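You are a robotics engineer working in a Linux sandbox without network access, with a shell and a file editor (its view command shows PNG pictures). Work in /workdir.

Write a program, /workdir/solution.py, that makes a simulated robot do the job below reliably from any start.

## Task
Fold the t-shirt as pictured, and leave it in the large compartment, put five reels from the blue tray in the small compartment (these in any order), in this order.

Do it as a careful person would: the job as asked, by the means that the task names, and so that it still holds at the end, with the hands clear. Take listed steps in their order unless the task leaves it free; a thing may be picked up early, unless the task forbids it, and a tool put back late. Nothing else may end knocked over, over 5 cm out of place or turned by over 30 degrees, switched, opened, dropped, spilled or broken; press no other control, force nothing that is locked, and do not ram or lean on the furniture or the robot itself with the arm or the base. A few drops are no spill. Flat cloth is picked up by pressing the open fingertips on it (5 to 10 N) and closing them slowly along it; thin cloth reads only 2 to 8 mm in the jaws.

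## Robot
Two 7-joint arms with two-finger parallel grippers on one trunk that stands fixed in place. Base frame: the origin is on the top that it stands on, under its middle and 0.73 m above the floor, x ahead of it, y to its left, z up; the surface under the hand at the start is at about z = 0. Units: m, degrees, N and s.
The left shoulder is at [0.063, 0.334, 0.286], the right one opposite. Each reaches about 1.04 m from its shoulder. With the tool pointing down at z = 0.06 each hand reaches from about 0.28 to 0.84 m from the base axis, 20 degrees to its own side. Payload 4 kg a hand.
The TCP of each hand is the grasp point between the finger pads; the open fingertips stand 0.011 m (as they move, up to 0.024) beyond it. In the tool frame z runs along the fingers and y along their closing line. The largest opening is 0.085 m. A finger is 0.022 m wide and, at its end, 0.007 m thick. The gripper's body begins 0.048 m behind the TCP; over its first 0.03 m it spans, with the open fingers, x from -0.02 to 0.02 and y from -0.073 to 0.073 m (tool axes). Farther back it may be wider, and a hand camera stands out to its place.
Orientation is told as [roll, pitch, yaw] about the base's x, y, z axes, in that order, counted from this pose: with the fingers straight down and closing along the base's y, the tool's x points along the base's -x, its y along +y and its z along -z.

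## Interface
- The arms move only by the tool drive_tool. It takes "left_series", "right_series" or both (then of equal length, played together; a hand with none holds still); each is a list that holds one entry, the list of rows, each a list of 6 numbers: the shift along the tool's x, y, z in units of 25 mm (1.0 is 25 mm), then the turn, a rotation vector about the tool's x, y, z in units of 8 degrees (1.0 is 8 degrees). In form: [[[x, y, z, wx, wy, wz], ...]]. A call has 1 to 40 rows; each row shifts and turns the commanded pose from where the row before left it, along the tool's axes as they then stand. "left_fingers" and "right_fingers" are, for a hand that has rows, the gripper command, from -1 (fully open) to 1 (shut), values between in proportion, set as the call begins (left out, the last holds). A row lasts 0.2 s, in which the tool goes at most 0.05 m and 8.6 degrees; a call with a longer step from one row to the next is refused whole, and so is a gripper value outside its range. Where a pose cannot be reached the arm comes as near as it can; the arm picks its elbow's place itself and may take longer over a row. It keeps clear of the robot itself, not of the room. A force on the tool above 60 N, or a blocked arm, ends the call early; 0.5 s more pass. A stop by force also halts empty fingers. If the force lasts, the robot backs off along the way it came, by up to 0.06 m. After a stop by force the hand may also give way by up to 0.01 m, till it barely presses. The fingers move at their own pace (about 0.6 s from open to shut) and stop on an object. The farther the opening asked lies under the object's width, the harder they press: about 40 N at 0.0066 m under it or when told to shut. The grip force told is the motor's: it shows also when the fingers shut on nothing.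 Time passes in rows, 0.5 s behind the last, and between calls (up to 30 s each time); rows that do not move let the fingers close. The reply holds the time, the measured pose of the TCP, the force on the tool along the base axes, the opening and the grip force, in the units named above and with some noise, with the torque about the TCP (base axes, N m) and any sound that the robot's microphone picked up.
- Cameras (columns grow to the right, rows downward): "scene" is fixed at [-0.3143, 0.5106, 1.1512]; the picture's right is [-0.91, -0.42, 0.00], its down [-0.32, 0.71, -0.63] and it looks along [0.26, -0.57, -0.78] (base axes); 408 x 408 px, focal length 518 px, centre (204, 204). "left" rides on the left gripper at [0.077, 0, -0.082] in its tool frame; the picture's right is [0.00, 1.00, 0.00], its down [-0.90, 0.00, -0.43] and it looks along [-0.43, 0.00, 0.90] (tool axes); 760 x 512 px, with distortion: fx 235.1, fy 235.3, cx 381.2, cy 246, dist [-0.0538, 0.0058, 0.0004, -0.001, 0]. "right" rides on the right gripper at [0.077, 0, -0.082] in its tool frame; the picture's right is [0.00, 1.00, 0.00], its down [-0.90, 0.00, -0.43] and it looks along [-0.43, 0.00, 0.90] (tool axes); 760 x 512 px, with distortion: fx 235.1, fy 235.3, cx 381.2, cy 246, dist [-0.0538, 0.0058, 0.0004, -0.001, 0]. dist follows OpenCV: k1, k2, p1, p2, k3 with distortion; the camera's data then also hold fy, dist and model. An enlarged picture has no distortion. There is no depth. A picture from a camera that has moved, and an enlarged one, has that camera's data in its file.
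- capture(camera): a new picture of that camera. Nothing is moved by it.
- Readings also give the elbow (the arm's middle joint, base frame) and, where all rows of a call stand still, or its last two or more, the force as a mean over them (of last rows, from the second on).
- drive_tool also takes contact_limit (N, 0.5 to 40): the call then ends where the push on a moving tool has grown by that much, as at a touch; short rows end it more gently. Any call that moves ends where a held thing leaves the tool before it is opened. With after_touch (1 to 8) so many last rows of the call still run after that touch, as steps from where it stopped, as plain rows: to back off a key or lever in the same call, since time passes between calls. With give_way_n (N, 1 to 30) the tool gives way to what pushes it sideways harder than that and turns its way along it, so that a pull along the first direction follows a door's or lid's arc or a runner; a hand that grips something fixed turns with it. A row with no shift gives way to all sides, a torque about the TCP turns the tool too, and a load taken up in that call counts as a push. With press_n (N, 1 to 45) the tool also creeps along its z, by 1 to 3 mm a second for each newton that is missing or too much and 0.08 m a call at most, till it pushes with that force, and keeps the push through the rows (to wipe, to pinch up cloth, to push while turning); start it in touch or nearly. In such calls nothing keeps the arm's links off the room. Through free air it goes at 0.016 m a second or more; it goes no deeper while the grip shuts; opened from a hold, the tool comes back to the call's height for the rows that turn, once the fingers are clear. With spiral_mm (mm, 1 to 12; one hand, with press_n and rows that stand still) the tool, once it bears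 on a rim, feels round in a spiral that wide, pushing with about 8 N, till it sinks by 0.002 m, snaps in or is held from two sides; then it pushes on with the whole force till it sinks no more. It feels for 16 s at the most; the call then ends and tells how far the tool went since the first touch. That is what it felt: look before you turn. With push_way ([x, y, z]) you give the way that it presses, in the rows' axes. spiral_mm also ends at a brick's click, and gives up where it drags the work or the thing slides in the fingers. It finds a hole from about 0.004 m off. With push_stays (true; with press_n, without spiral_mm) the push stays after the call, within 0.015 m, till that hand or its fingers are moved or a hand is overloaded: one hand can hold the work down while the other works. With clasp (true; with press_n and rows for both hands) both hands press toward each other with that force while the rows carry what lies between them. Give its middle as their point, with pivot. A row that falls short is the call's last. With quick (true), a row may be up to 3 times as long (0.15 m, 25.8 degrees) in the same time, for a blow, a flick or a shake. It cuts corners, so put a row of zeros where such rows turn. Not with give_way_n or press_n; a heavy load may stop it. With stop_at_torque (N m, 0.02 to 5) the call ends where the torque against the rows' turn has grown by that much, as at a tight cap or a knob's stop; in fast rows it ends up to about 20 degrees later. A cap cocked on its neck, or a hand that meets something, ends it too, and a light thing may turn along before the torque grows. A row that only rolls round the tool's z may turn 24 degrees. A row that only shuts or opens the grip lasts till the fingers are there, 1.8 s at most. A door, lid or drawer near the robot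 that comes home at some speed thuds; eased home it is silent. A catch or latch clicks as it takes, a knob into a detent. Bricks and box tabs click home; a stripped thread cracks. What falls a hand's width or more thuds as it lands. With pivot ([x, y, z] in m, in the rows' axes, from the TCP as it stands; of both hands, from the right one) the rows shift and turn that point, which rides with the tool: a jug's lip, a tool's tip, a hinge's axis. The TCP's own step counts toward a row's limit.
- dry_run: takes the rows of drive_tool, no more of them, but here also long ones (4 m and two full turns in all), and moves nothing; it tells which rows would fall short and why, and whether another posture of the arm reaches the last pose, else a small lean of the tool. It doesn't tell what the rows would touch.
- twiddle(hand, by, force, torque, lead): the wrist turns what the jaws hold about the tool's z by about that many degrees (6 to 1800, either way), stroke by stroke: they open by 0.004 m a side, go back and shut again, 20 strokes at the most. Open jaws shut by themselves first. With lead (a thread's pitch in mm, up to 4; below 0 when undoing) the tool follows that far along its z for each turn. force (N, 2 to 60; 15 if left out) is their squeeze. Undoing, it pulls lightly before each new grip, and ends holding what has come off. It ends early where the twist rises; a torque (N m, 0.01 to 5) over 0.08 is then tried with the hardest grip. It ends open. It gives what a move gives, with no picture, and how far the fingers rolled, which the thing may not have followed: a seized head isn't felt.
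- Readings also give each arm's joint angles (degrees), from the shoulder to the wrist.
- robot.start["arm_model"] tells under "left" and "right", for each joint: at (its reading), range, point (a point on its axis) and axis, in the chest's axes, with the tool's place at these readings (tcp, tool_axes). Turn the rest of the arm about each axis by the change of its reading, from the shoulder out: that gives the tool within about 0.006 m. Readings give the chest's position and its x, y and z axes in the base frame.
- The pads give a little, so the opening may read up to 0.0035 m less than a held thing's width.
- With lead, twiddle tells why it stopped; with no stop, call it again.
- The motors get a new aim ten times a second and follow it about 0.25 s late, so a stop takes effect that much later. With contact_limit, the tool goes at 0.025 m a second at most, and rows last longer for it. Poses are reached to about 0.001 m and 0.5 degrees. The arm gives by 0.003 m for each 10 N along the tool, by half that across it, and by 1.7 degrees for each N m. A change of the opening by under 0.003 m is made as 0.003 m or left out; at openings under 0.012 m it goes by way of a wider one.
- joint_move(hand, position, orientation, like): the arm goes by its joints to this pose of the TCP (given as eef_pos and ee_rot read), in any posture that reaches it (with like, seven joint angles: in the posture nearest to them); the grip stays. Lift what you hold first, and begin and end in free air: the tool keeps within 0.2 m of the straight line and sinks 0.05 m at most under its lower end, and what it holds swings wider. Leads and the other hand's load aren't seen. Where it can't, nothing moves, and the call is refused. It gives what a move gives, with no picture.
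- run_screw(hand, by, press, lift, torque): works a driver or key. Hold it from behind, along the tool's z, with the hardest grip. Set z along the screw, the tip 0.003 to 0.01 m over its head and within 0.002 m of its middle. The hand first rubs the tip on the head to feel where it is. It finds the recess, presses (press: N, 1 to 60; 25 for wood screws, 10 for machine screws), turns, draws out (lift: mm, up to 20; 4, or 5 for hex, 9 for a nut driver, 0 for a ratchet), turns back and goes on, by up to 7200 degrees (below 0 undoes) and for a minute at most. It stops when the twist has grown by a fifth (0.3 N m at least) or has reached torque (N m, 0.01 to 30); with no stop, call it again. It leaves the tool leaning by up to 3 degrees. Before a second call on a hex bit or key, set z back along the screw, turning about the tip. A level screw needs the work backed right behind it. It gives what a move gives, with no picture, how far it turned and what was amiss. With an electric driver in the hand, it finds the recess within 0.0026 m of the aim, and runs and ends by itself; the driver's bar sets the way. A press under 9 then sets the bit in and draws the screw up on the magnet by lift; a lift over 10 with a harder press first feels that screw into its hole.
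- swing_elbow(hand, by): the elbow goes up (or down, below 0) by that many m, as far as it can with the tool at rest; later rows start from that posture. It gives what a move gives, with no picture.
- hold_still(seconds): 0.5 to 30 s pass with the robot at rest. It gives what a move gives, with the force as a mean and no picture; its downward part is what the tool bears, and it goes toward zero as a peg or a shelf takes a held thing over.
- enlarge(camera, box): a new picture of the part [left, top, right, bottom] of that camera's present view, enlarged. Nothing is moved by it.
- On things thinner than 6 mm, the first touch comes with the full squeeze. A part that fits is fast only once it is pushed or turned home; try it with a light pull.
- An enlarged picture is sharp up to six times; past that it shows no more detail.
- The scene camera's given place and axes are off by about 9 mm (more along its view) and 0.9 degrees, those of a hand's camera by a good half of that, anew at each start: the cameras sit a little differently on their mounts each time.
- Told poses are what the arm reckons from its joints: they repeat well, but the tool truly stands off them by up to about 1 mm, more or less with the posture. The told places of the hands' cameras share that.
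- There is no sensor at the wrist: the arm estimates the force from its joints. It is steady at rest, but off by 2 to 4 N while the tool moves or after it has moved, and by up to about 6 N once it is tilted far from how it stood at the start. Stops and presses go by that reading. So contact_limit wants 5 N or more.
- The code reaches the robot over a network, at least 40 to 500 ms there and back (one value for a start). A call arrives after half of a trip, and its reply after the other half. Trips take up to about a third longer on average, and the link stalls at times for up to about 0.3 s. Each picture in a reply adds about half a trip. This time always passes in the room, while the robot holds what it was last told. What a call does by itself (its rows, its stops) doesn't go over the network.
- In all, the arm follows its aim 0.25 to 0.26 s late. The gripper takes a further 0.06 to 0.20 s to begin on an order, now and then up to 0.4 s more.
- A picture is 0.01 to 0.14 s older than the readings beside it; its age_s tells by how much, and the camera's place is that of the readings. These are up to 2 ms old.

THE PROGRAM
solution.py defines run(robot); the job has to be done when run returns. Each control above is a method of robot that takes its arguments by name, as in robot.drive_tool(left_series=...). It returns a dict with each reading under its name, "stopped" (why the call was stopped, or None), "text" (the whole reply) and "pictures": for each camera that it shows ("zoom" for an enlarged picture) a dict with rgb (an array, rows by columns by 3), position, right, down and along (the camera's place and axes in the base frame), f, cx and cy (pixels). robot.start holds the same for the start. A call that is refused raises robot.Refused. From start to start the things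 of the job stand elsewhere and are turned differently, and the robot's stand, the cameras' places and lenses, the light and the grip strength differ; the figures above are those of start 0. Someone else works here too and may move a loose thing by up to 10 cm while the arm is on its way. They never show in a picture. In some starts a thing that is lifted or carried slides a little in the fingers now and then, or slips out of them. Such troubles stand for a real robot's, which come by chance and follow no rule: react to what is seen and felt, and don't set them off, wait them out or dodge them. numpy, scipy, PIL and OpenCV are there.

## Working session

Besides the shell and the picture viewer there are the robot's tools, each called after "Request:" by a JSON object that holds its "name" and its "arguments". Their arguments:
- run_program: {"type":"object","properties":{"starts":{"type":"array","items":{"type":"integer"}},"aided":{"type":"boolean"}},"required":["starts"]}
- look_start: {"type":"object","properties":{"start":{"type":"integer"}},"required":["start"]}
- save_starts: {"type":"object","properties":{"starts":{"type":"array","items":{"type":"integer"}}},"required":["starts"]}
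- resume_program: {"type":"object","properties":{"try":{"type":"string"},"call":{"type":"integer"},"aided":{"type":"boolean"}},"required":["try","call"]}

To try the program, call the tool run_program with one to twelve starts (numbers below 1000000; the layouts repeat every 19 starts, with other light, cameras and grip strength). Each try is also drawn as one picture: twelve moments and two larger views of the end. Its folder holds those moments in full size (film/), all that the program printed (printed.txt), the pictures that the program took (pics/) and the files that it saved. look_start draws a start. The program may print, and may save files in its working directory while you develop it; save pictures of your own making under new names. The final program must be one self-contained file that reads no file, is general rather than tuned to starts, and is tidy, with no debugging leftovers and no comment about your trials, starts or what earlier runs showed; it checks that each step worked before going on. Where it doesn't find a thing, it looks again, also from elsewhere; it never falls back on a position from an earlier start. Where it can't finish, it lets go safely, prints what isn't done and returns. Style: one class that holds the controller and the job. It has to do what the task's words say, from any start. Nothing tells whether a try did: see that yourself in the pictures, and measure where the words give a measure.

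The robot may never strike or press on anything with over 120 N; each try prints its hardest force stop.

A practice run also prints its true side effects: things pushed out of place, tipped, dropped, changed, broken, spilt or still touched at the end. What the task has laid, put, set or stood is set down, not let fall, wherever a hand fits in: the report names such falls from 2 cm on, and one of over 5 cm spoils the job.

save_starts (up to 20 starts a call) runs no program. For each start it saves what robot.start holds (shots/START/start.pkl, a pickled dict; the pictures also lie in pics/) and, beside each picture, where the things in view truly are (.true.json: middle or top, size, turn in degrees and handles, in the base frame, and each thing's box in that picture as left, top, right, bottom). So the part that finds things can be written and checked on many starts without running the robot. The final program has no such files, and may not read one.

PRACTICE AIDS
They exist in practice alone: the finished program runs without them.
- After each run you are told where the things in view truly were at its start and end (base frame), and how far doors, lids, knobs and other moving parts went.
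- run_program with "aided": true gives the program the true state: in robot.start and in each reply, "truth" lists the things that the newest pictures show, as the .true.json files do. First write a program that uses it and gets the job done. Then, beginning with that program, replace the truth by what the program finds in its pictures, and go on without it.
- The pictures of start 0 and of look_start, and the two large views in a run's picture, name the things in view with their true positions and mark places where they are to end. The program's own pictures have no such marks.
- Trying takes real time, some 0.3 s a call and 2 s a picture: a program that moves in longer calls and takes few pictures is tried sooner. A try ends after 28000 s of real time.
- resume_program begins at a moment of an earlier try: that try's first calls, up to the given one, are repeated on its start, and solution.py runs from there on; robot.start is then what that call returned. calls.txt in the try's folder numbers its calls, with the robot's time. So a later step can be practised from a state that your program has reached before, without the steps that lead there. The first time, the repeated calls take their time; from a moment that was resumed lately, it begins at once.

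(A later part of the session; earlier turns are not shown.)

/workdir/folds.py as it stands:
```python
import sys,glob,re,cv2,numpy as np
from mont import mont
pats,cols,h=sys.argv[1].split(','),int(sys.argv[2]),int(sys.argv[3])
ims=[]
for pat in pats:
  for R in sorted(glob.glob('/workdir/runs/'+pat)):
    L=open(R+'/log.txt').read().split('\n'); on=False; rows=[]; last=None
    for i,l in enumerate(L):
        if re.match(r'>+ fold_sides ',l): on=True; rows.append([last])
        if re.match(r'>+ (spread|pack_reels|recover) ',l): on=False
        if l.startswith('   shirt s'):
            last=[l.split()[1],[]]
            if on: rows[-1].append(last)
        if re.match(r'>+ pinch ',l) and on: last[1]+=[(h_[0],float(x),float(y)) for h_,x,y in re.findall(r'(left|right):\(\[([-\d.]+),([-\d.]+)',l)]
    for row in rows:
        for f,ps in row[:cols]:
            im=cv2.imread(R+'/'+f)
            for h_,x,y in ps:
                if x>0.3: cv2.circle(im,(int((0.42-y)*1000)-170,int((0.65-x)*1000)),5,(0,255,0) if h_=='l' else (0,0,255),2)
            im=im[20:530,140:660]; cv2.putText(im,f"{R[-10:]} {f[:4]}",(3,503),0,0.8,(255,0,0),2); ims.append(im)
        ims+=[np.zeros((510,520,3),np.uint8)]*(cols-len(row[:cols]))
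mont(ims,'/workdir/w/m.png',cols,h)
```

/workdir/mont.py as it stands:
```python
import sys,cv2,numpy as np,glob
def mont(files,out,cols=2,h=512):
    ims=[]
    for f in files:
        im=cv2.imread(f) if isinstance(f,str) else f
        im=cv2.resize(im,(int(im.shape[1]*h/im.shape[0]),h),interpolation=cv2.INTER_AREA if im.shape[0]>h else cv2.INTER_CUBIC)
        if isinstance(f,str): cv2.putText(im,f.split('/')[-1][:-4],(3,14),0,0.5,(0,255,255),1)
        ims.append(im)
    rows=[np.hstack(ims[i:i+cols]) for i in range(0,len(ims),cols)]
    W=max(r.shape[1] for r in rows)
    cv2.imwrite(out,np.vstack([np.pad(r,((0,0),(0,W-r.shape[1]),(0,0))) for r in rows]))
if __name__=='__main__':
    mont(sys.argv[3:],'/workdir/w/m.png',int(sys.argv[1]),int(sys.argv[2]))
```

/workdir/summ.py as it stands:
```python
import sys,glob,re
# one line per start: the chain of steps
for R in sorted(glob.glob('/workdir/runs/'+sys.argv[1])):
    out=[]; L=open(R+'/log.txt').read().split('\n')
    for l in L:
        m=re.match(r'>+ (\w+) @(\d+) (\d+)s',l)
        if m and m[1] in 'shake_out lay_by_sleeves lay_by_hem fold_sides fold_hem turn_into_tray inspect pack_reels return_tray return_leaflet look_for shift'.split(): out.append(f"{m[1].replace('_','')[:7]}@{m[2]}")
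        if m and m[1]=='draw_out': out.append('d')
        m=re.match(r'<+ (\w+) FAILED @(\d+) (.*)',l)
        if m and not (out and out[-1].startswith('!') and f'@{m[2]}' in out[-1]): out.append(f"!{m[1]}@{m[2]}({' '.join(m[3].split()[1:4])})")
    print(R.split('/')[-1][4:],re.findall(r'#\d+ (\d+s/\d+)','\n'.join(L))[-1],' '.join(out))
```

Request:
{"name": "run_program", "arguments": {"starts": [55,56,57,58,59,60,61,62,63,64,65,66], "aided": true}}

```text
start 55: the program ran to its end; ended at 365 s after 176 calls; force stops 0; side effects: kit tray was pushed out of place; picture: runs/027_start55/film.png
truly, at the start (base frame, m): large compartment top [0.261, -0.566, 0.004], turned -82.0 degrees; pink t-shirt middle [0.192, -0.151, 0.032], its own corners (two of the hem, then the upper outer ends) [[0.113, -0.155, 0.001], [0.185, -0.146, 0.001], [0.241, -0.249, 0.001], [0.137, -0.074, 0.001]], the middle of its top edge [0.276, -0.173, 0.005], 21% lying open; reel middle [0.183, 0.122, 0.015], turned 180.0 degrees; reel middle [0.238, 0.172, 0.015], turned -155.0 degrees; reel middle [0.118, 0.146, 0.015], turned 130.0 degrees; reel middle [0.173, 0.196, 0.015], turned 155.0 degrees; reel middle [0.248, 0.099, 0.015], turned -130.0 degrees; folding leaflet middle [0.456, -0.146, 0.133], turned -90.0 degrees; blue tray middle [0.194, 0.153, 0.005], turned -110.0 degrees; kit tray middle [0.222, -0.571, 0.011], turned -82.0 degrees
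truly, at the end (base frame, m): large compartment top [0.405, -0.155, 0.004], turned -90.0 degrees; pink t-shirt middle [0.416, -0.151, 0.019], its own corners (two of the hem, then the upper outer ends) [[0.314, -0.229, 0.023], [0.329, -0.084, 0.01], [0.421, -0.144, 0.022], [0.401, -0.126, 0.024]], the middle of its top edge [0.309, -0.145, 0.008], 26% lying open; reel middle [0.183, 0.122, 0.015], turned 180.0 degrees; small compartment top [0.229, -0.156, 0.004], turned -90.0 degrees; reel middle [0.238, 0.172, 0.015], turned -155.0 degrees; reel middle [0.118, 0.146, 0.015], turned 130.0 degrees; reel middle [0.173, 0.196, 0.015], turned 155.0 degrees; reel middle [0.248, 0.099, 0.015], turned -130.0 degrees; kit tray middle [0.366, -0.155, 0.011], turned -90.0 degrees
['it is not true to size', 'something sticks out']

start 56: the program ran to its end; ended at 410 s after 164 calls; force stops 0; side effects: none; picture: runs/027_start56/film.png
truly, at the start (base frame, m): large compartment top [0.266, -0.583, 0.004], turned -79.0 degrees; pink t-shirt middle [0.192, -0.151, 0.032], its own corners (two of the hem, then the upper outer ends) [[0.113, -0.155, 0.001], [0.185, -0.146, 0.001], [0.241, -0.249, 0.001], [0.137, -0.074, 0.001]], the middle of its top edge [0.276, -0.173, 0.005], 21% lying open; reel middle [0.222, 0.189, 0.015], turned -126.0 degrees; reel middle [0.266, 0.129, 0.015], turned -101.0 degrees; reel middle [0.154, 0.179, 0.015], turned -176.0 degrees; reel middle [0.198, 0.119, 0.015], turned -151.0 degrees; reel middle [0.129, 0.108, 0.015], turned 159.0 degrees; folding leaflet middle [0.496, -0.149, 0.133], turned -106.0 degrees; kit tray middle [0.228, -0.591, 0.011], turned -79.0 degrees; blue tray middle [0.193, 0.151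, 0.005], turned -81.0 degrees
truly, at the end (base frame, m): large compartment top [0.266, -0.583, 0.004], turned -79.0 degrees; pink t-shirt middle [0.397, -0.152, 0.005], its own corners (two of the hem, then the upper outer ends) [[0.185, -0.294, 0.009], [0.168, 0.009, 0.01], [0.482, 0.01, 0.004], [0.526, -0.309, 0.012]], the middle of its top edge [0.592, -0.154, 0.002], 92% lying open; reel middle [0.222, 0.189, 0.015], turned -126.0 degrees; small compartment top [0.094, -0.617, 0.004], turned -79.0 degrees; reel middle [0.266, 0.129, 0.015], turned -101.0 degrees; reel middle [0.154, 0.179, 0.015], turned -176.0 degrees; reel middle [0.198, 0.119, 0.015], turned -151.0 degrees; reel middle [0.129, 0.108, 0.015], turned 159.0 degrees; blue tray middle [0.193, 0.151, 0.005], turned -81.0 degrees; kit tray middle [0.228, -0.591, 0.011], turned -79.0 degrees
Trying again: the sides did not fold straight
Traceback (most recent call last):
  File "/workdir/dev.py", line 145, in go
    try: f()
         ~^^
  File "solution.py", line 15, in job
    pose=s.spread(attempt==0)
  File "/workdir/dev.py", line 153, in g
    r=f(s,*a,**k)
  File "built", line 1165, in spread
dev.Failed: the shirt would not lie flat

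start 57: the program ran to its end; ended at 591 s after 266 calls; force stops 0; side effects: kit tray was pushed out of place; picture: runs/027_start57/film.png
truly, at the start (base frame, m): pink t-shirt middle [0.192, -0.151, 0.032], its own corners (two of the hem, then the upper outer ends) [[0.113, -0.155, 0.001], [0.185, -0.146, 0.001], [0.241, -0.249, 0.001], [0.137, -0.074, 0.001]], the middle of its top edge [0.276, -0.173, 0.005], 21% lying open; reel middle [0.089, 0.185, 0.015], turned 173.0 degrees; small compartment top [0.011, -0.583, 0.004], turned -92.0 degrees; reel middle [0.053, 0.12, 0.015], turned 148.0 degrees; reel middle [0.159, 0.183, 0.015], turned -137.0 degrees; reel middle [0.191, 0.116, 0.015], turned -112.0 degrees; reel middle [0.122, 0.118, 0.015], turned -162.0 degrees; folding leaflet middle [0.509, -0.284, 0.133], turned -86.0 degrees; kit tray middle [0.148, -0.587, 0.011], turned -92.0 degrees; blue tray middle [0.123, 0.151, 0.005], turned -92.0 degrees
truly, at the end (base frame, m): large compartment top [0.408, -0.154, 0.004], turned -90.0 degrees; pink t-shirt middle [0.432, -0.148, 0.02], its own corners (two of the hem, then the upper outer ends) [[0.323, -0.191, 0.008], [0.36, -0.101, 0.009], [0.397, -0.18, 0.019], [0.405, -0.113, 0.018]], the middle of its top edge [0.317, -0.161, 0.006], 25% lying open; reel middle [0.089, 0.185, 0.015], turned 173.0 degrees; small compartment top [0.232, -0.154, 0.004], turned -90.0 degrees; reel middle [0.053, 0.12, 0.015], turned 148.0 degrees; reel middle [0.159, 0.183, 0.015], turned -137.0 degrees; reel middle [0.191, 0.116, 0.015], turned -112.0 degrees; reel middle [0.122, 0.118, 0.015], turned -162.0 degrees; kit tray middle [0.369, -0.154, 0.011], turned -90.0 degrees
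['it is not true to size']

start 58: the program ran to its end; ended at 370 s after 177 calls; force stops 0; side effects: kit tray was pushed out of place; picture: runs/027_start58/film.png
truly, at the start (base frame, m): large compartment top [0.274, -0.602, 0.004], turned -100.0 degrees; pink t-shirt middle [0.186, -0.169, 0.032], its own corners (two of the hem, then the upper outer ends) [[0.265, -0.164, 0.001], [0.193, -0.174, 0.001], [0.137, -0.071, 0.001], [0.241, -0.246, 0.001]], the middle of its top edge [0.102, -0.147, 0.005], 20% lying open; reel middle [0.122, 0.09, 0.015], turned 155.0 degrees; small compartment top [0.101, -0.57, 0.004], turned -100.0 degrees; reel middle [0.22, 0.165, 0.015], turned -130.0 degrees; reel middle [0.151, 0.158, 0.015], turned -180.0 degrees; reel middle [0.26, 0.102, 0.015], turned -105.0 degrees; reel middle [0.191, 0.096, 0.015], turned -155.0 degrees; folding leaflet middle [0.467, -0.177, 0.133], turned -90.0 degrees; kit tray middle [0.236, -0.595, 0.011], turned -100.0 degrees
truly, at the end (base frame, m): large compartment top [0.408, -0.154, 0.004], turned -90.0 degrees; pink t-shirt middle [0.412, -0.155, 0.019], its own corners (two of the hem, then the upper outer ends) [[0.32, -0.214, 0.009], [0.325, -0.115, 0.008], [0.381, -0.206, 0.013], [0.383, -0.131, 0.024]], the middle of its top edge [0.305, -0.155, 0.011], 25% lying open; reel middle [0.122, 0.09, 0.015], turned 155.0 degrees; small compartment top [0.232, -0.155, 0.004], turned -90.0 degrees; reel middle [0.22, 0.165, 0.015], turned -130.0 degrees; reel middle [0.151, 0.158, 0.015], turned -180.0 degrees; reel middle [0.26, 0.102, 0.015], turned -105.0 degrees; reel middle [0.191, 0.096, 0.015], turned -155.0 degrees; kit tray middle [0.369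, -0.154, 0.011], turned -90.0 degrees
[]

start 59: the program ran to its end; ended at 429 s after 188 calls; force stops 0; side effects: kit tray was pushed out of place; picture: runs/027_start59/film.png
truly, at the start (base frame, m): large compartment top [0.199, -0.581, 0.004], turned -98.0 degrees; pink t-shirt middle [0.192, -0.151, 0.032], its own corners (two of the hem, then the upper outer ends) [[0.113, -0.155, 0.001], [0.185, -0.146, 0.001], [0.241, -0.249, 0.001], [0.137, -0.074, 0.001]], the middle of its top edge [0.276, -0.173, 0.005], 21% lying open; reel middle [0.212, 0.081, 0.015], turned -163.0 degrees; small compartment top [0.025, -0.557, 0.004], turned -98.0 degrees; reel middle [0.143, 0.084, 0.015], turned 147.0 degrees; reel middle [0.25, 0.145, 0.015], turned -138.0 degrees; reel middle [0.181, 0.148, 0.015], turned 172.0 degrees; reel middle [0.281, 0.077, 0.015], turned -113.0 degrees; folding leaflet middle [0.526, -0.262, 0.133], turned -88.0 degrees; blue tray middle [0.214, 0.114, 0.005], turned -93.0 degrees; kit tray middle [0.16, -0.575, 0.011], turned -98.0 degrees
truly, at the end (base frame, m): large compartment top [0.409, -0.154, 0.004], turned -90.0 degrees; pink t-shirt middle [0.414, -0.156, 0.019], its own corners (two of the hem, then the upper outer ends) [[0.312, -0.189, 0.007], [0.332, -0.106, 0.008], [0.394, -0.155, 0.014], [0.381, -0.107, 0.033]], the middle of its top edge [0.301, -0.165, 0.006], 26% lying open; reel middle [0.212, 0.081, 0.015], turned -163.0 degrees; small compartment top [0.233, -0.155, 0.004], turned -90.0 degrees; reel middle [0.143, 0.084, 0.015], turned 147.0 degrees; reel middle [0.25, 0.145, 0.015], turned -138.0 degrees; reel middle [0.181, 0.148, 0.015], turned 172.0 degrees; reel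 middle [0.281, 0.077, 0.015], turned -113.0 degrees; kit tray middle [0.37, -0.154, 0.011], turned -90.0 degrees
[]

start 60: the program ran to its end; ended at 432 s after 177 calls; force stops 0; side effects: kit tray was pushed out of place; picture: runs/027_start60/film.png
truly, at the start (base frame, m): large compartment top [0.233, -0.529, 0.004], turned -82.0 degrees; pink t-shirt middle [0.186, -0.169, 0.032], its own corners (two of the hem, then the upper outer ends) [[0.265, -0.164, 0.001], [0.193, -0.174, 0.001], [0.137, -0.071, 0.001], [0.241, -0.246, 0.001]], the middle of its top edge [0.102, -0.147, 0.005], 20% lying open; reel middle [0.061, 0.152, 0.015], turned 136.0 degrees; small compartment top [0.058, -0.555, 0.004], turned -82.0 degrees; reel middle [0.11, 0.208, 0.015], turned 161.0 degrees; reel middle [0.177, 0.191, 0.015], turned -149.0 degrees; reel middle [0.195, 0.119, 0.015], turned -124.0 degrees; reel middle [0.128, 0.135, 0.015], turned -174.0 degrees; folding leaflet middle [0.525, -0.19, 0.133], turned -88.0 degrees; kit tray middle [0.194, -0.535, 0.011], turned -82.0 degrees; blue tray middle [0.136, 0.167, 0.005], turned -104.0 degrees
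truly, at the end (base frame, m): large compartment top [0.409, -0.154, 0.004], turned -90.0 degrees; pink t-shirt middle [0.415, -0.154, 0.018], its own corners (two of the hem, then the upper outer ends) [[0.326, -0.213, 0.012], [0.327, -0.108, 0.009], [0.392, -0.191, 0.021], [0.397, -0.111, 0.03]], the middle of its top edge [0.308, -0.149, 0.008], 26% lying open; reel middle [0.061, 0.152, 0.015], turned 136.0 degrees; small compartment top [0.233, -0.154, 0.004], turned -90.0 degrees; reel middle [0.11, 0.208, 0.015], turned 161.0 degrees; reel middle [0.177, 0.191, 0.015], turned -149.0 degrees; reel middle [0.195, 0.119, 0.015], turned -124.0 degrees; reel middle [0.128, 0.135, 0.015], turned -174.0 degrees; kit tray middle [0.37, -0.154, 0.011], turned -90.0 degrees
[]

start 61: the program ran to its end; ended at 401 s after 176 calls; force stops 0; side effects: kit tray was pushed out of place; picture: runs/027_start61/film.png
truly, at the start (base frame, m): large compartment top [0.245, -0.592, 0.004], turned -90.0 degrees; pink t-shirt middle [0.186, -0.169, 0.032], its own corners (two of the hem, then the upper outer ends) [[0.265, -0.165, 0.001], [0.193, -0.174, 0.001], [0.137, -0.071, 0.001], [0.241, -0.246, 0.001]], the middle of its top edge [0.102, -0.147, 0.005], 20% lying open; reel middle [0.232, 0.114, 0.015], turned -110.0 degrees; small compartment top [0.069, -0.592, 0.004], turned -90.0 degrees; reel middle [0.163, 0.114, 0.015], turned -160.0 degrees; reel middle [0.128, 0.18, 0.015], turned 175.0 degrees; reel middle [0.094, 0.114, 0.015], turned 150.0 degrees; reel middle [0.198, 0.18, 0.015], turned -135.0 degrees; folding leaflet middle [0.518, -0.234, 0.133], turned -98.0 degrees; blue tray middle [0.163, 0.147, 0.005], turned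 -90.0 degrees; kit tray middle [0.206, -0.592, 0.011], turned -90.0 degrees
truly, at the end (base frame, m): large compartment top [0.406, -0.154, 0.004], turned -90.0 degrees; pink t-shirt middle [0.413, -0.156, 0.018], its own corners (two of the hem, then the upper outer ends) [[0.313, -0.205, 0.009], [0.325, -0.101, 0.009], [0.401, -0.187, 0.016], [0.369, -0.153, 0.013]], the middle of its top edge [0.305, -0.171, 0.008], 26% lying open; reel middle [0.232, 0.114, 0.015], turned -110.0 degrees; small compartment top [0.23, -0.155, 0.004], turned -90.0 degrees; reel middle [0.163, 0.114, 0.015], turned -160.0 degrees; reel middle [0.128, 0.18, 0.015], turned 175.0 degrees; reel middle [0.094, 0.114, 0.015], turned 150.0 degrees; reel middle [0.198, 0.18, 0.015], turned -135.0 degrees; kit tray middle [0.367, -0.154, 0.011], turned -90.0 degrees
[]

start 62: the program ran to its end; ended at 377 s after 178 calls; force stops 0; side effects: kit tray was pushed out of place; picture: runs/027_start62/film.png
truly, at the start (base frame, m): large compartment top [0.212, -0.538, 0.004], turned -85.0 degrees; pink t-shirt middle [0.192, -0.151, 0.032], its own corners (two of the hem, then the upper outer ends) [[0.113, -0.155, 0.001], [0.185, -0.146, 0.001], [0.241, -0.249, 0.001], [0.137, -0.074, 0.001]], the middle of its top edge [0.276, -0.173, 0.005], 21% lying open; reel middle [0.092, 0.211, 0.015], turned 166.0 degrees; small compartment top [0.036, -0.553, 0.004], turned -85.0 degrees; reel middle [0.16, 0.2, 0.015], turned -144.0 degrees; reel middle [0.184, 0.13, 0.015], turned -119.0 degrees; reel middle [0.115, 0.14, 0.015], turned -169.0 degrees; reel middle [0.047, 0.151, 0.015], turned 141.0 degrees; folding leaflet middle [0.489, -0.298, 0.133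], turned -85.0 degrees
truly, at the end (base frame, m): large compartment top [0.409, -0.154, 0.004], turned -90.0 degrees; pink t-shirt middle [0.421, -0.158, 0.021], its own corners (two of the hem, then the upper outer ends) [[0.331, -0.195, 0.009], [0.349, -0.129, 0.008], [0.392, -0.19, 0.029], [0.408, -0.143, 0.023]], the middle of its top edge [0.308, -0.181, 0.006], 26% lying open; reel middle [0.092, 0.211, 0.015], turned 166.0 degrees; small compartment top [0.233, -0.154, 0.004], turned -90.0 degrees; reel middle [0.16, 0.2, 0.015], turned -144.0 degrees; reel middle [0.184, 0.13, 0.015], turned -119.0 degrees; reel middle [0.115, 0.14, 0.015], turned -169.0 degrees; reel middle [0.047, 0.151, 0.015], turned 141.0 degrees; kit tray middle [0.37, -0.154, 0.011], turned -90.0 degrees
[]

start 63: the program ran to its end; ended at 396 s after 179 calls; force stops 0; side effects: kit tray was pushed out of place; picture: runs/027_start63/film.png
truly, at the start (base frame, m): large compartment top [0.223, -0.587, 0.004], turned -96.0 degrees; pink t-shirt middle [0.192, -0.151, 0.032], its own corners (two of the hem, then the upper outer ends) [[0.113, -0.155, 0.001], [0.185, -0.146, 0.001], [0.241, -0.249, 0.001], [0.137, -0.074, 0.001]], the middle of its top edge [0.276, -0.173, 0.005], 21% lying open; reel middle [0.179, 0.182, 0.015], turned 145.0 degrees; small compartment top [0.048, -0.569, 0.004], turned -96.0 degrees; reel middle [0.176, 0.108, 0.015], turned 170.0 degrees; reel middle [0.239, 0.148, 0.015], turned -165.0 degrees; reel middle [0.116, 0.142, 0.015], turned 120.0 degrees; reel middle [0.236, 0.074, 0.015], turned -140.0 degrees; folding leaflet middle [0.52, -0.325, 0.133], turned -99.0 degrees; kit tray middle [0.185, -0.583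, 0.011], turned -96.0 degrees
truly, at the end (base frame, m): large compartment top [0.408, -0.156, 0.004], turned -90.0 degrees; pink t-shirt middle [0.417, -0.159, 0.019], its own corners (two of the hem, then the upper outer ends) [[0.325, -0.22, 0.008], [0.331, -0.11, 0.008], [0.4, -0.179, 0.024], [0.391, -0.098, 0.02]], the middle of its top edge [0.298, -0.17, 0.006], 27% lying open; reel middle [0.179, 0.182, 0.015], turned 145.0 degrees; small compartment top [0.232, -0.156, 0.004], turned -90.0 degrees; reel middle [0.176, 0.108, 0.015], turned 170.0 degrees; reel middle [0.239, 0.148, 0.015], turned -165.0 degrees; reel middle [0.116, 0.142, 0.015], turned 120.0 degrees; reel middle [0.236, 0.074, 0.015], turned -140.0 degrees; kit tray middle [0.369, -0.156, 0.011], turned -90.0 degrees
['it is not true to size', 'something sticks out']

start 64: the program ran to its end; ended at 462 s after 177 calls; force stops 0; side effects: kit tray was pushed out of place; picture: runs/027_start64/film.png
truly, at the start (base frame, m): large compartment top [0.263, -0.609, 0.004], turned -91.0 degrees; pink t-shirt middle [0.186, -0.169, 0.032], its own corners (two of the hem, then the upper outer ends) [[0.265, -0.164, 0.001], [0.193, -0.174, 0.001], [0.137, -0.071, 0.001], [0.241, -0.246, 0.001]], the middle of its top edge [0.102, -0.147, 0.005], 20% lying open; reel middle [0.259, 0.098, 0.015], turned -135.0 degrees; reel middle [0.133, 0.156, 0.015], turned 125.0 degrees; reel middle [0.196, 0.127, 0.015], turned 175.0 degrees; reel middle [0.192, 0.202, 0.015], turned 150.0 degrees; reel middle [0.255, 0.173, 0.015], turned -160.0 degrees; folding leaflet middle [0.487, -0.19, 0.133], turned -88.0 degrees; kit tray middle [0.224, -0.608, 0.011],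 turned -91.0 degrees
truly, at the end (base frame, m): large compartment top [0.407, -0.154, 0.004], turned -90.0 degrees; pink t-shirt middle [0.413, -0.158, 0.018], its own corners (two of the hem, then the upper outer ends) [[0.315, -0.222, 0.007], [0.312, -0.099, 0.009], [0.399, -0.195, 0.013], [0.375, -0.115, 0.028]], the middle of its top edge [0.304, -0.174, 0.007], 27% lying open; reel middle [0.259, 0.098, 0.015], turned -135.0 degrees; small compartment top [0.231, -0.155, 0.004], turned -90.0 degrees; reel middle [0.133, 0.156, 0.015], turned 125.0 degrees; reel middle [0.196, 0.127, 0.015], turned 175.0 degrees; reel middle [0.192, 0.202, 0.015], turned 150.0 degrees; reel middle [0.255, 0.173, 0.015], turned -160.0 degrees; kit tray middle [0.368, -0.154, 0.011], turned -90.0 degrees
[]

start 65: the program ran to its end; ended at 465 s after 187 calls; force stops 0; side effects: none; picture: runs/027_start65/film.png
truly, at the start (base frame, m): large compartment top [0.233, -0.557, 0.004], turned -93.0 degrees; pink t-shirt middle [0.186, -0.169, 0.032], its own corners (two of the hem, then the upper outer ends) [[0.265, -0.164, 0.001], [0.193, -0.174, 0.001], [0.137, -0.071, 0.001], [0.241, -0.246, 0.001]], the middle of its top edge [0.102, -0.147, 0.005], 20% lying open; reel middle [0.091, 0.098, 0.015], turned 149.0 degrees; small compartment top [0.057, -0.549, 0.004], turned -93.0 degrees; reel middle [0.23, 0.095, 0.015], turned -111.0 degrees; reel middle [0.127, 0.163, 0.015], turned 174.0 degrees; reel middle [0.196, 0.162, 0.015], turned -136.0 degrees; reel middle [0.16, 0.096, 0.015], turned -161.0 degrees; folding leaflet middle [0.451, -0.158, 0.133], turned -78.0 degrees; blue tray middle [0.161, 0.129, 0.005], turned -91.0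 degrees; kit tray middle [0.194, -0.556, 0.011], turned -93.0 degrees
truly, at the end (base frame, m): large compartment top [0.233, -0.557, 0.004], turned -93.0 degrees; pink t-shirt middle [0.386, -0.144, 0.009], its own corners (two of the hem, then the upper outer ends) [[0.163, -0.178, 0.017], [0.166, -0.119, 0.017], [0.472, -0.174, 0.028], [0.5, -0.129, 0.021]], the middle of its top edge [0.584, -0.148, 0.003], 48% lying open; reel middle [0.091, 0.098, 0.015], turned 149.0 degrees; small compartment top [0.057, -0.549, 0.004], turned -93.0 degrees; reel middle [0.23, 0.095, 0.015], turned -111.0 degrees; reel middle [0.127, 0.163, 0.015], turned 174.0 degrees; reel middle [0.196, 0.162, 0.015], turned -136.0 degrees; reel middle [0.16, 0.096, 0.015], turned -161.0 degrees; kit tray middle [0.194, -0.556, 0.011], turned -93.0 degrees
Trying again: the first side did not fold straight
Trying again: the sides did not fold straight
Traceback (most recent call last):
  File "/workdir/dev.py", line 145, in go
    try: f()
         ~^^
  File "solution.py", line 15, in job
    pose=s.spread(attempt==0)
  File "/workdir/dev.py", line 153, in g
    r=f(s,*a,**k)
  File "built", line 1165, in spread
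dev.Failed: the shirt would not lie flat

start 66: the program ran to its end; ended at 398 s after 177 calls; force stops 0; side effects: kit tray was pushed out of place; picture: runs/027_start66/film.png
truly, at the start (base frame, m): large compartment top [0.22, -0.566, 0.004], turned -77.0 degrees; pink t-shirt middle [0.186, -0.169, 0.032], its own corners (two of the hem, then the upper outer ends) [[0.265, -0.164, 0.001], [0.193, -0.174, 0.001], [0.137, -0.071, 0.001], [0.241, -0.246, 0.001]], the middle of its top edge [0.102, -0.147, 0.005], 20% lying open; reel middle [0.2, 0.21, 0.015], turned 167.0 degrees; small compartment top [0.048, -0.605, 0.004], turned -77.0 degrees; reel middle [0.293, 0.13, 0.015], turned -118.0 degrees; reel middle [0.225, 0.14, 0.015], turned -168.0 degrees; reel middle [0.156, 0.15, 0.015], turned 142.0 degrees; reel middle [0.268, 0.2, 0.015], turned -143.0 degrees; folding leaflet middle [0.521, -0.196, 0.133], turned -97.0 degrees; kit tray middle [0.182, -0.575, 0.011], turned -77.0 degrees
truly, at the end (base frame, m): large compartment top [0.408, -0.155, 0.004], turned -90.0 degrees; pink t-shirt middle [0.414, -0.154, 0.019], its own corners (two of the hem, then the upper outer ends) [[0.326, -0.218, 0.01], [0.324, -0.091, 0.008], [0.387, -0.183, 0.01], [0.396, -0.113, 0.026]], the middle of its top edge [0.308, -0.161, 0.01], 27% lying open; reel middle [0.2, 0.21, 0.015], turned 167.0 degrees; small compartment top [0.232, -0.156, 0.004], turned -90.0 degrees; reel middle [0.293, 0.13, 0.015], turned -118.0 degrees; reel middle [0.225, 0.14, 0.015], turned -168.0 degrees; reel middle [0.156, 0.15, 0.015], turned 142.0 degrees; reel middle [0.268, 0.2, 0.015], turned -143.0 degrees; kit tray middle [0.369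, -0.155, 0.011], turned -90.0 degrees
[]
```

```bash
cd /workdir; python summ.py '027*'; python folds.py '027_start5[5-9],027_start60' 7 270
```

```text
start55 365s/2446 shakeou@48 d d laybyhe@74 foldsid@85 foldhem@125 turnint@139 inspect@173
start56 409s/2657 shakeou@47 d d laybyhe@73 foldsid@84 !fold_sides@124(sides did not) shakeou@131 d laybysl@146 laybyhe@156 !spread@164(shirt would not)
start57 590s/3552 shakeou@48 d d shakeou@79 d d d shakeou@119 d d shakeou@149 d laybyhe@162 foldsid@173 foldhem@213 turnint@228 inspect@262
start58 370s/2450 shakeou@48 d laybysl@63 laybyhe@73 foldsid@84 foldhem@124 turnint@139 inspect@173
start59 429s/2669 shakeou@48 d d laybysl@74 laybyhe@84 foldsid@95 foldhem@135 turnint@150 inspect@184
start60 431s/2630 shakeou@48 d laybysl@63 laybyhe@73 foldsid@84 foldhem@124 turnint@139 inspect@173
start61 401s/2539 shakeou@47 d laybysl@62 laybyhe@72 foldsid@83 foldhem@123 turnint@138 inspect@172
start62 377s/2396 shakeou@48 d d laybyhe@74 foldsid@85 foldhem@125 turnint@140 inspect@174
start63 395s/2546 shakeou@48 d !set_upright@56(was refused: it) d laybyhe@74 foldsid@85 foldhem@125 turnint@140 inspect@174
start64 461s/2730 shakeou@48 d laybysl@63 laybyhe@73 foldsid@84 foldhem@124 turnint@139 inspect@173
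start65 465s/3028 shakeou@47 d laybysl@62 laybyhe@72 foldsid@83 !fold_sides@103(first side did) shakeou@110 d laybysl@125 laybyhe@135 foldsid@146 !fold_sides@186(sides did not) !spread@187(shirt would not)
start66 397s/2551 shakeou@48 d laybysl@63 laybyhe@73 foldsid@84 foldhem@124 turnint@139 inspect@173
```

View /workdir/w/m.png

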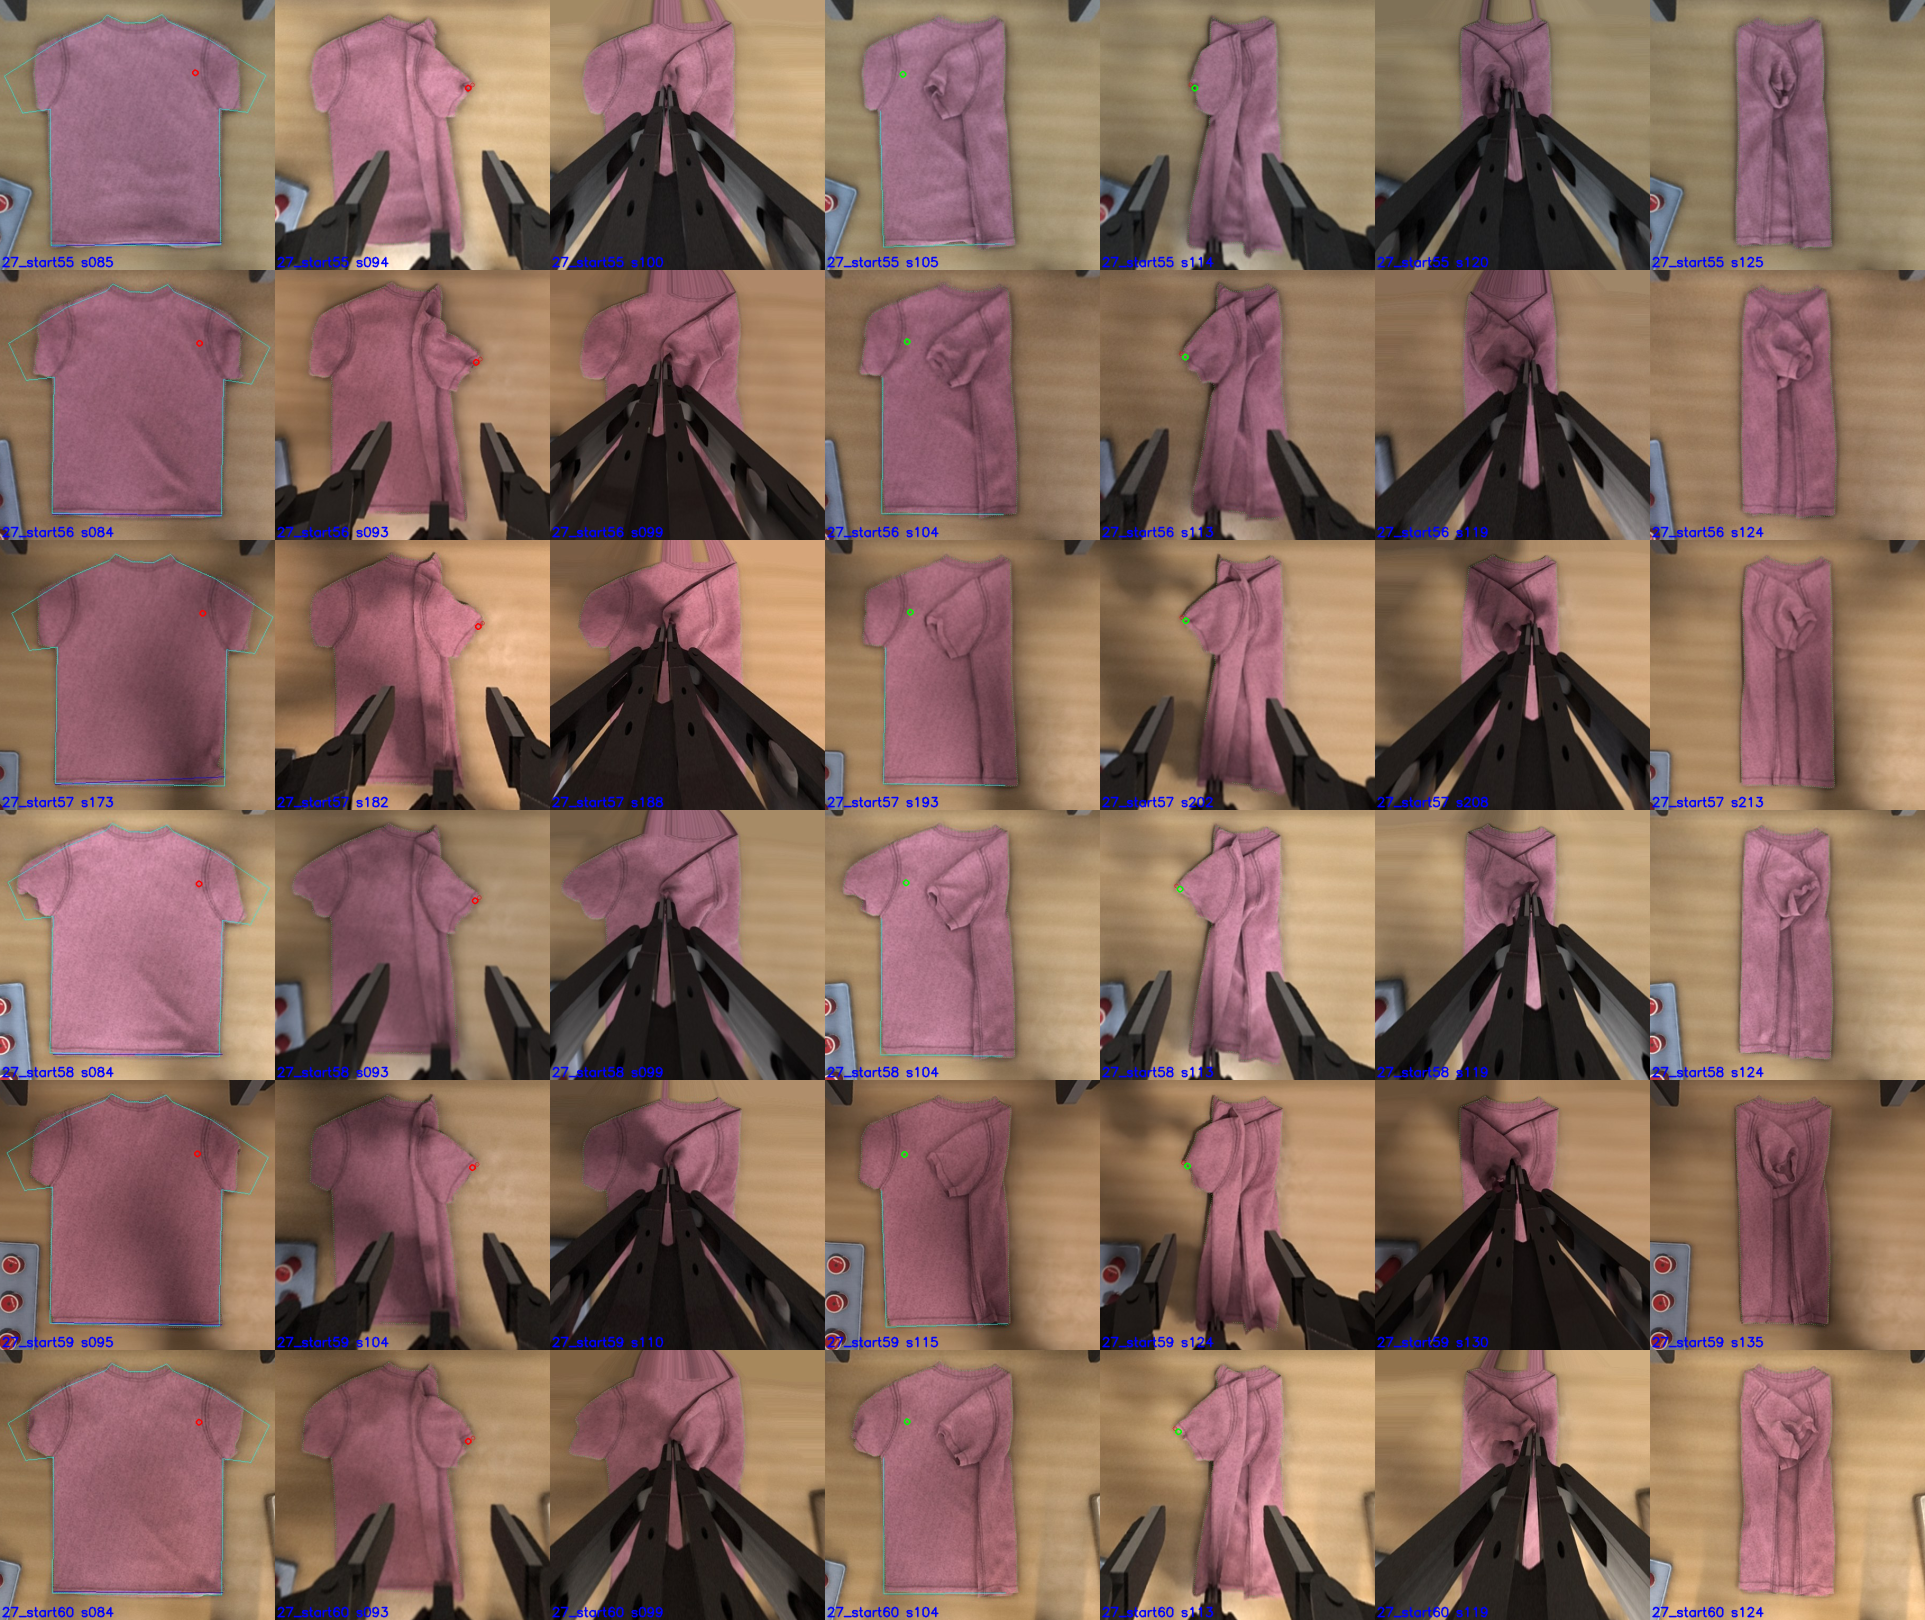

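```bash
cd /workdir; python folds.py '027_start6[1-6]' 7 270; for R in runs/027*; do echo $R; grep -E '^(<+ (fold_sides|fold_hem|measure_packet|inspect|spread)|FLAWS)' $R/log.txt | cut -c1-220; grep 'S top' $R/log.txt | tail -1; done
```

```text
runs/027_start55
< spread [0.168,-0.146,0.173]
< fold_sides pose[0.168,-0.144,1.330] w[181,181,176,173,169,164,165,164,162] near[-6,-6,-8,-1,1,1,0,1,0] far[424,423,419,416,417,419,427,424,417]
<< measure_packet pose[0.372,-0.136,-5.582] w[177,175,177,179,181,185,188,190,189] near[8,6,4,2,0,-2,-4,-4,-5] far[211,223,216,207,202,199,200,206,205]
< fold_hem pose[0.372,-0.136,-5.582] w[177,175,177,179,181,185,188,190,189] near[8,6,4,2,0,-2,-4,-4,-5] far[211,223,216,207,202,199,200,206,205]
FLAWS []
<< measure_packet pose[0.372,-0.136,-5.613] w[177,175,177,180,181,186,189,190,190] near[8,6,3,2,0,-3,-4,-5,-5] far[211,222,216,207,202,198,199,206,205]
<< measure_packet pose[0.303,-0.155,-0.269] w[182,195,200,189,187,180,173,169,171] near[14,-7,-5,-4,0,5,9,0,1] far[209,212,214,215,216,216,217,215,214]
< inspect (it is not true to size,something sticks out)
   S top 43 own [[314,-229,23],[329,-84,10],[421,-144,22],[401,-126,24]] neck [309,-145,8] open 0.26
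runs/027_start56
< spread [0.168,-0.148,-0.908]
< fold_sides FAILED @124 the sides did not fold straight
< spread FAILED @164 the shirt would not lie flat
   S top 30 own [[185,-294,9],[168,9,10],[482,10,4],[526,-309,12]] neck [592,-154,2] open 0.92
runs/027_start57
< spread [0.169,-0.154,-0.815]
< fold_sides pose[0.166,-0.150,0.057] w[177,176,175,172,167,168,170,169,163] near[-4,-2,-1,0,0,1,0,1,0] far[429,426,420,419,420,424,431,426,418]
<< measure_packet pose[0.376,-0.151,0.377] w[162,170,171,170,171,168,165,169,177] near[0,-1,-2,-2,0,3,5,8,12] far[217,210,208,196,196,201,209,201,198]
< fold_hem pose[0.376,-0.151,0.377] w[162,170,171,170,171,168,165,169,177] near[0,-1,-2,-2,0,3,5,8,12] far[217,210,208,196,196,201,209,201,198]
FLAWS ['it is not true to size']
<< measure_packet pose[0.375,-0.151,0.508] w[162,170,172,171,171,168,165,169,177] near[0,-1,-1,-1,0,2,4,7,12] far[216,209,209,196,196,201,209,201,198]
<< measure_packet pose[0.313,-0.145,-1.615] w[178,184,186,184,180,174,170,169,170] near[-6,0,2,4,1,-3,-12,-3,3] far[211,214,217,221,222,223,225,228,203]
< inspect (it is not true to size)
   S top 45 own [[323,-191,8],[360,-101,9],[397,-180,19],[405,-113,18]] neck [317,-161,6] open 0.25
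runs/027_start58
< spread [0.169,-0.144,-1.332]
< fold_sides pose[0.167,-0.147,-0.121] w[174,176,175,172,169,165,163,165,161] near[-7,-6,-5,-7,0,2,2,2,2] far[421,425,420,418,418,420,426,431,423]
<< measure_packet pose[0.373,-0.148,-0.560] w[170,171,172,173,172,171,169,168,167] near[4,3,3,2,0,0,0,-1,-1] far[223,211,211,213,199,202,208,212,207]
< fold_hem pose[0.373,-0.148,-0.560] w[170,171,172,173,172,171,169,168,167] near[4,3,3,2,0,0,0,-1,-1] far[223,211,211,213,199,202,208,212,207]
FLAWS []
<< measure_packet pose[0.372,-0.149,-0.225] w[171,173,174,175,173,172,169,168,167] near[5,4,2,1,0,0,0,0,0] far[223,212,211,211,199,202,209,212,207]
<< measure_packet pose[0.303,-0.158,1.069] w[172,183,184,180,177,170,166,166,165] near[-1,-1,0,1,2,3,4,-9,-6] far[212,214,214,214,214,213,213,212,209]
< inspect ()
   S top 43 own [[320,-214,9],[325,-115,8],[381,-206,13],[383,-131,24]] neck [305,-155,11] open 0.25
runs/027_start59
< spread [0.168,-0.144,-1.017]
< fold_sides pose[0.169,-0.145,0.793] w[165,169,172,172,170,167,170,178,181] near[-3,-2,-1,-2,0,1,1,1,2] far[422,422,418,417,418,420,425,426,420]
<< measure_packet pose[0.381,-0.137,-1.718] w[171,175,176,175,176,176,177,180,169] near[6,4,2,1,0,-1,-2,-3,-5] far[214,210,210,209,199,198,204,203,202]
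< fold_hem pose[0.381,-0.137,-1.718] w[171,175,176,175,176,176,177,180,169] near[6,4,2,1,0,-1,-2,-3,-5] far[214,210,210,209,199,198,204,203,202]
FLAWS []
<< measure_packet pose[0.380,-0.137,-1.746] w[171,174,177,176,176,175,177,180,169] near[6,5,3,2,0,0,-1,-2,-4] far[215,211,211,210,200,199,204,204,202]
<< measure_packet pose[0.299,-0.160,1.655] w[184,186,188,187,182,179,177,176,167] near[0,-6,0,1,3,3,0,-4,8] far[211,212,214,215,217,217,218,218,217]
< inspect ()
   S top 46 own [[312,-189,7],[332,-106,8],[394,-155,14],[381,-107,33]] neck [301,-165,6] open 0.26
runs/027_start60
< spread [0.170,-0.149,-0.514]
< fold_sides pose[0.171,-0.149,0.204] w[180,180,178,171,170,168,170,174,165] near[-6,-5,-6,-5,0,0,0,1,1] far[418,428,421,418,417,418,423,432,422]
<< measure_packet pose[0.374,-0.152,-2.109] w[176,176,180,183,183,185,185,183,181] near[6,4,2,1,-1,-1,-1,-1,0] far[209,210,214,206,201,201,203,205,209]
< fold_hem pose[0.374,-0.152,-2.109] w[176,176,180,183,183,185,185,183,181] near[6,4,2,1,-1,-1,-1,-1,0] far[209,210,214,206,201,201,203,205,209]
FLAWS []
<< measure_packet pose[0.374,-0.153,-1.866] w[177,176,181,184,184,186,185,184,180] near[4,4,2,1,0,-1,-1,-1,0] far[208,210,214,206,201,201,203,205,209]
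<< measure_packet pose[0.307,-0.155,0.264] w[176,193,188,189,182,180,173,176,174] near[0,-4,1,2,1,0,-1,-7,-10] far[208,210,211,211,211,210,209,208,206]
< inspect ()
   S top 45 own [[326,-213,12],[327,-108,9],[392,-191,21],[397,-111,30]] neck [308,-149,8] open 0.26
runs/027_start61
< spread [0.168,-0.148,-1.363]
< fold_sides pose[0.165,-0.152,1.049] w[178,180,180,176,173,171,167,167,164] near[-7,-5,-1,0,-1,1,3,3,3] far[424,423,419,417,417,422,428,426,420]
<< measure_packet pose[0.369,-0.155,4.344] w[182,181,183,181,179,177,172,171,172] near[0,-1,-1,-1,0,0,-1,0,1] far[213,211,213,208,200,204,211,206,206]
< fold_hem pose[0.369,-0.155,4.344] w[182,181,183,181,179,177,172,171,172] near[0,-1,-1,-1,0,0,-1,0,1] far[213,211,213,208,200,204,211,206,206]
FLAWS []
<< measure_packet pose[0.368,-0.157,4.886] w[184,184,185,182,179,177,173,171,172] near[0,0,0,0,1,1,0,1,2] far[214,211,214,207,201,206,213,208,207]
<< measure_packet pose[0.301,-0.153,0.036] w[179,191,188,185,181,178,176,172,172] near[-1,4,5,3,0,-3,-13,-4,3] far[211,213,212,212,215,216,216,216,214]
< inspect ()
   S top 42 own [[313,-205,9],[325,-101,9],[401,-187,16],[369,-153,13]] neck [305,-171,8] open 0.26
runs/027_start62
< spread [0.169,-0.148,0.928]
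< fold_sides pose[0.166,-0.144,1.900] w[175,176,175,174,172,164,168,168,164] near[-4,-3,-2,-1,1,2,0,2,1] far[430,423,420,419,419,423,431,423,417]
<< measure_packet pose[0.374,-0.140,3.750] w[177,176,176,175,175,176,174,173,179] near[2,2,1,1,0,0,0,0,0] far[209,206,207,210,203,210,213,205,206]
< fold_hem pose[0.374,-0.140,3.750] w[177,176,176,175,175,176,174,173,179] near[2,2,1,1,0,0,0,0,0] far[209,206,207,210,203,210,213,205,206]
FLAWS []
<< measure_packet pose[0.375,-0.141,3.905] w[179,179,176,177,175,176,174,174,177] near[1,1,1,0,0,-1,-1,0,1] far[208,205,206,209,203,209,213,204,206]
<< measure_packet pose[0.301,-0.166,3.612] w[176,181,182,180,175,168,167,169,172] near[-3,4,8,7,4,-2,-14,-4,0] far[212,215,217,217,219,222,222,222,221]
< inspect ()
   S top 50 own [[331,-195,9],[349,-129,8],[392,-190,29],[408,-143,23]] neck [308,-181,6] open 0.26
runs/027_start63
< spread [0.168,-0.152,-1.453]
< fold_sides pose[0.165,-0.150,0.598] w[177,178,177,172,168,166,165,165,160] near[-5,-4,-5,-2,1,1,0,1,1] far[425,425,420,417,419,423,428,428,421]
<< measure_packet pose[0.373,-0.149,0.406] w[176,180,182,184,183,181,180,178,179] near[7,5,3,2,0,-2,-2,-2,-2] far[218,211,212,200,198,200,204,208,201]
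< fold_hem pose[0.373,-0.149,0.406] w[176,180,182,184,183,181,180,178,179] near[7,5,3,2,0,-2,-2,-2,-2] far[218,211,212,200,198,200,204,208,201]
FLAWS []
<< measure_packet pose[0.373,-0.149,0.819] w[176,180,183,185,184,181,180,179,178] near[7,5,3,1,0,-1,-2,-2,-3] far[218,210,212,200,197,201,205,207,201]
<< measure_packet pose[0.297,-0.163,1.741] w[174,181,196,186,179,174,172,171,174] near[3,1,2,2,0,-2,-8,-12,-2] far[215,216,218,220,221,224,225,224,221]
< inspect (it is not true to size,something sticks out)
   S top 42 own [[325,-220,8],[331,-110,8],[400,-179,24],[391,-98,20]] neck [298,-170,6] open 0.27
runs/027_start64
< spread [0.172,-0.147,-1.360]
< fold_sides pose[0.171,-0.149,0.789] w[178,179,177,176,173,171,173,174,167] near[-6,-5,-6,-4,0,1,1,1,1] far[418,421,416,414,415,418,423,424,418]
<< measure_packet pose[0.383,-0.150,1.366] w[179,181,181,182,180,180,177,179,177] near[4,2,2,0,-1,0,-1,-1,-2] far[223,210,208,208,192,193,198,212,206]
< fold_hem pose[0.383,-0.150,1.366] w[179,181,181,182,180,180,177,179,177] near[4,2,2,0,-1,0,-1,-1,-2] far[223,210,208,208,192,193,198,212,206]
FLAWS []
<< measure_packet pose[0.383,-0.152,1.952] w[182,183,182,183,181,178,177,179,176] near[4,3,1,0,0,0,-1,0,-1] far[222,209,207,207,192,193,200,213,207]
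<< measure_packet pose[0.304,-0.166,4.477] w[185,192,188,185,182,179,176,177,175] near[3,0,2,2,0,-3,-9,-10,-2] far[207,207,206,208,209,210,211,211,210]
< inspect ()
   S top 40 own [[315,-222,7],[312,-99,9],[399,-195,13],[375,-115,28]] neck [304,-174,7] open 0.27
runs/027_start65
< spread [0.168,-0.152,-0.251]
< fold_sides FAILED @103 the first side did not fold straight
< spread [0.166,-0.148,0.322]
< fold_sides FAILED @186 the sides did not fold straight
< spread FAILED @187 the shirt would not lie flat
   S top 47 own [[163,-178,17],[166,-119,17],[472,-174,28],[500,-129,21]] neck [584,-148,3] open 0.48
runs/027_start66
< spread [0.170,-0.146,-0.683]
< fold_sides pose[0.166,-0.147,1.623] w[182,181,180,176,173,171,170,170,162] near[-7,-6,-5,-1,0,1,1,1,2] far[421,426,419,416,417,419,427,429,422]
<< measure_packet pose[0.374,-0.145,2.190] w[178,179,183,183,183,182,180,178,182] near[0,0,-1,-1,0,1,1,2,3] far[212,209,211,200,199,202,210,210,209]
< fold_hem pose[0.374,-0.145,2.190] w[178,179,183,183,183,182,180,178,182] near[0,0,-1,-1,0,1,1,2,3] far[212,209,211,200,199,202,210,210,209]
FLAWS []
<< measure_packet pose[0.373,-0.146,2.571] w[180,181,185,186,183,181,180,178,182] near[0,-1,-1,-1,0,1,1,2,4] far[211,209,210,199,200,203,211,210,210]
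<< measure_packet pose[0.305,-0.158,1.109] w[177,194,195,191,187,184,180,179,179] near[-2,0,1,3,3,4,-7,-9,-9] far[210,211,212,213,214,214,214,211,208]
< inspect ()
   S top 45 own [[326,-218,10],[324,-91,8],[387,-183,10],[396,-113,26]] neck [308,-161,10] open 0.27
```

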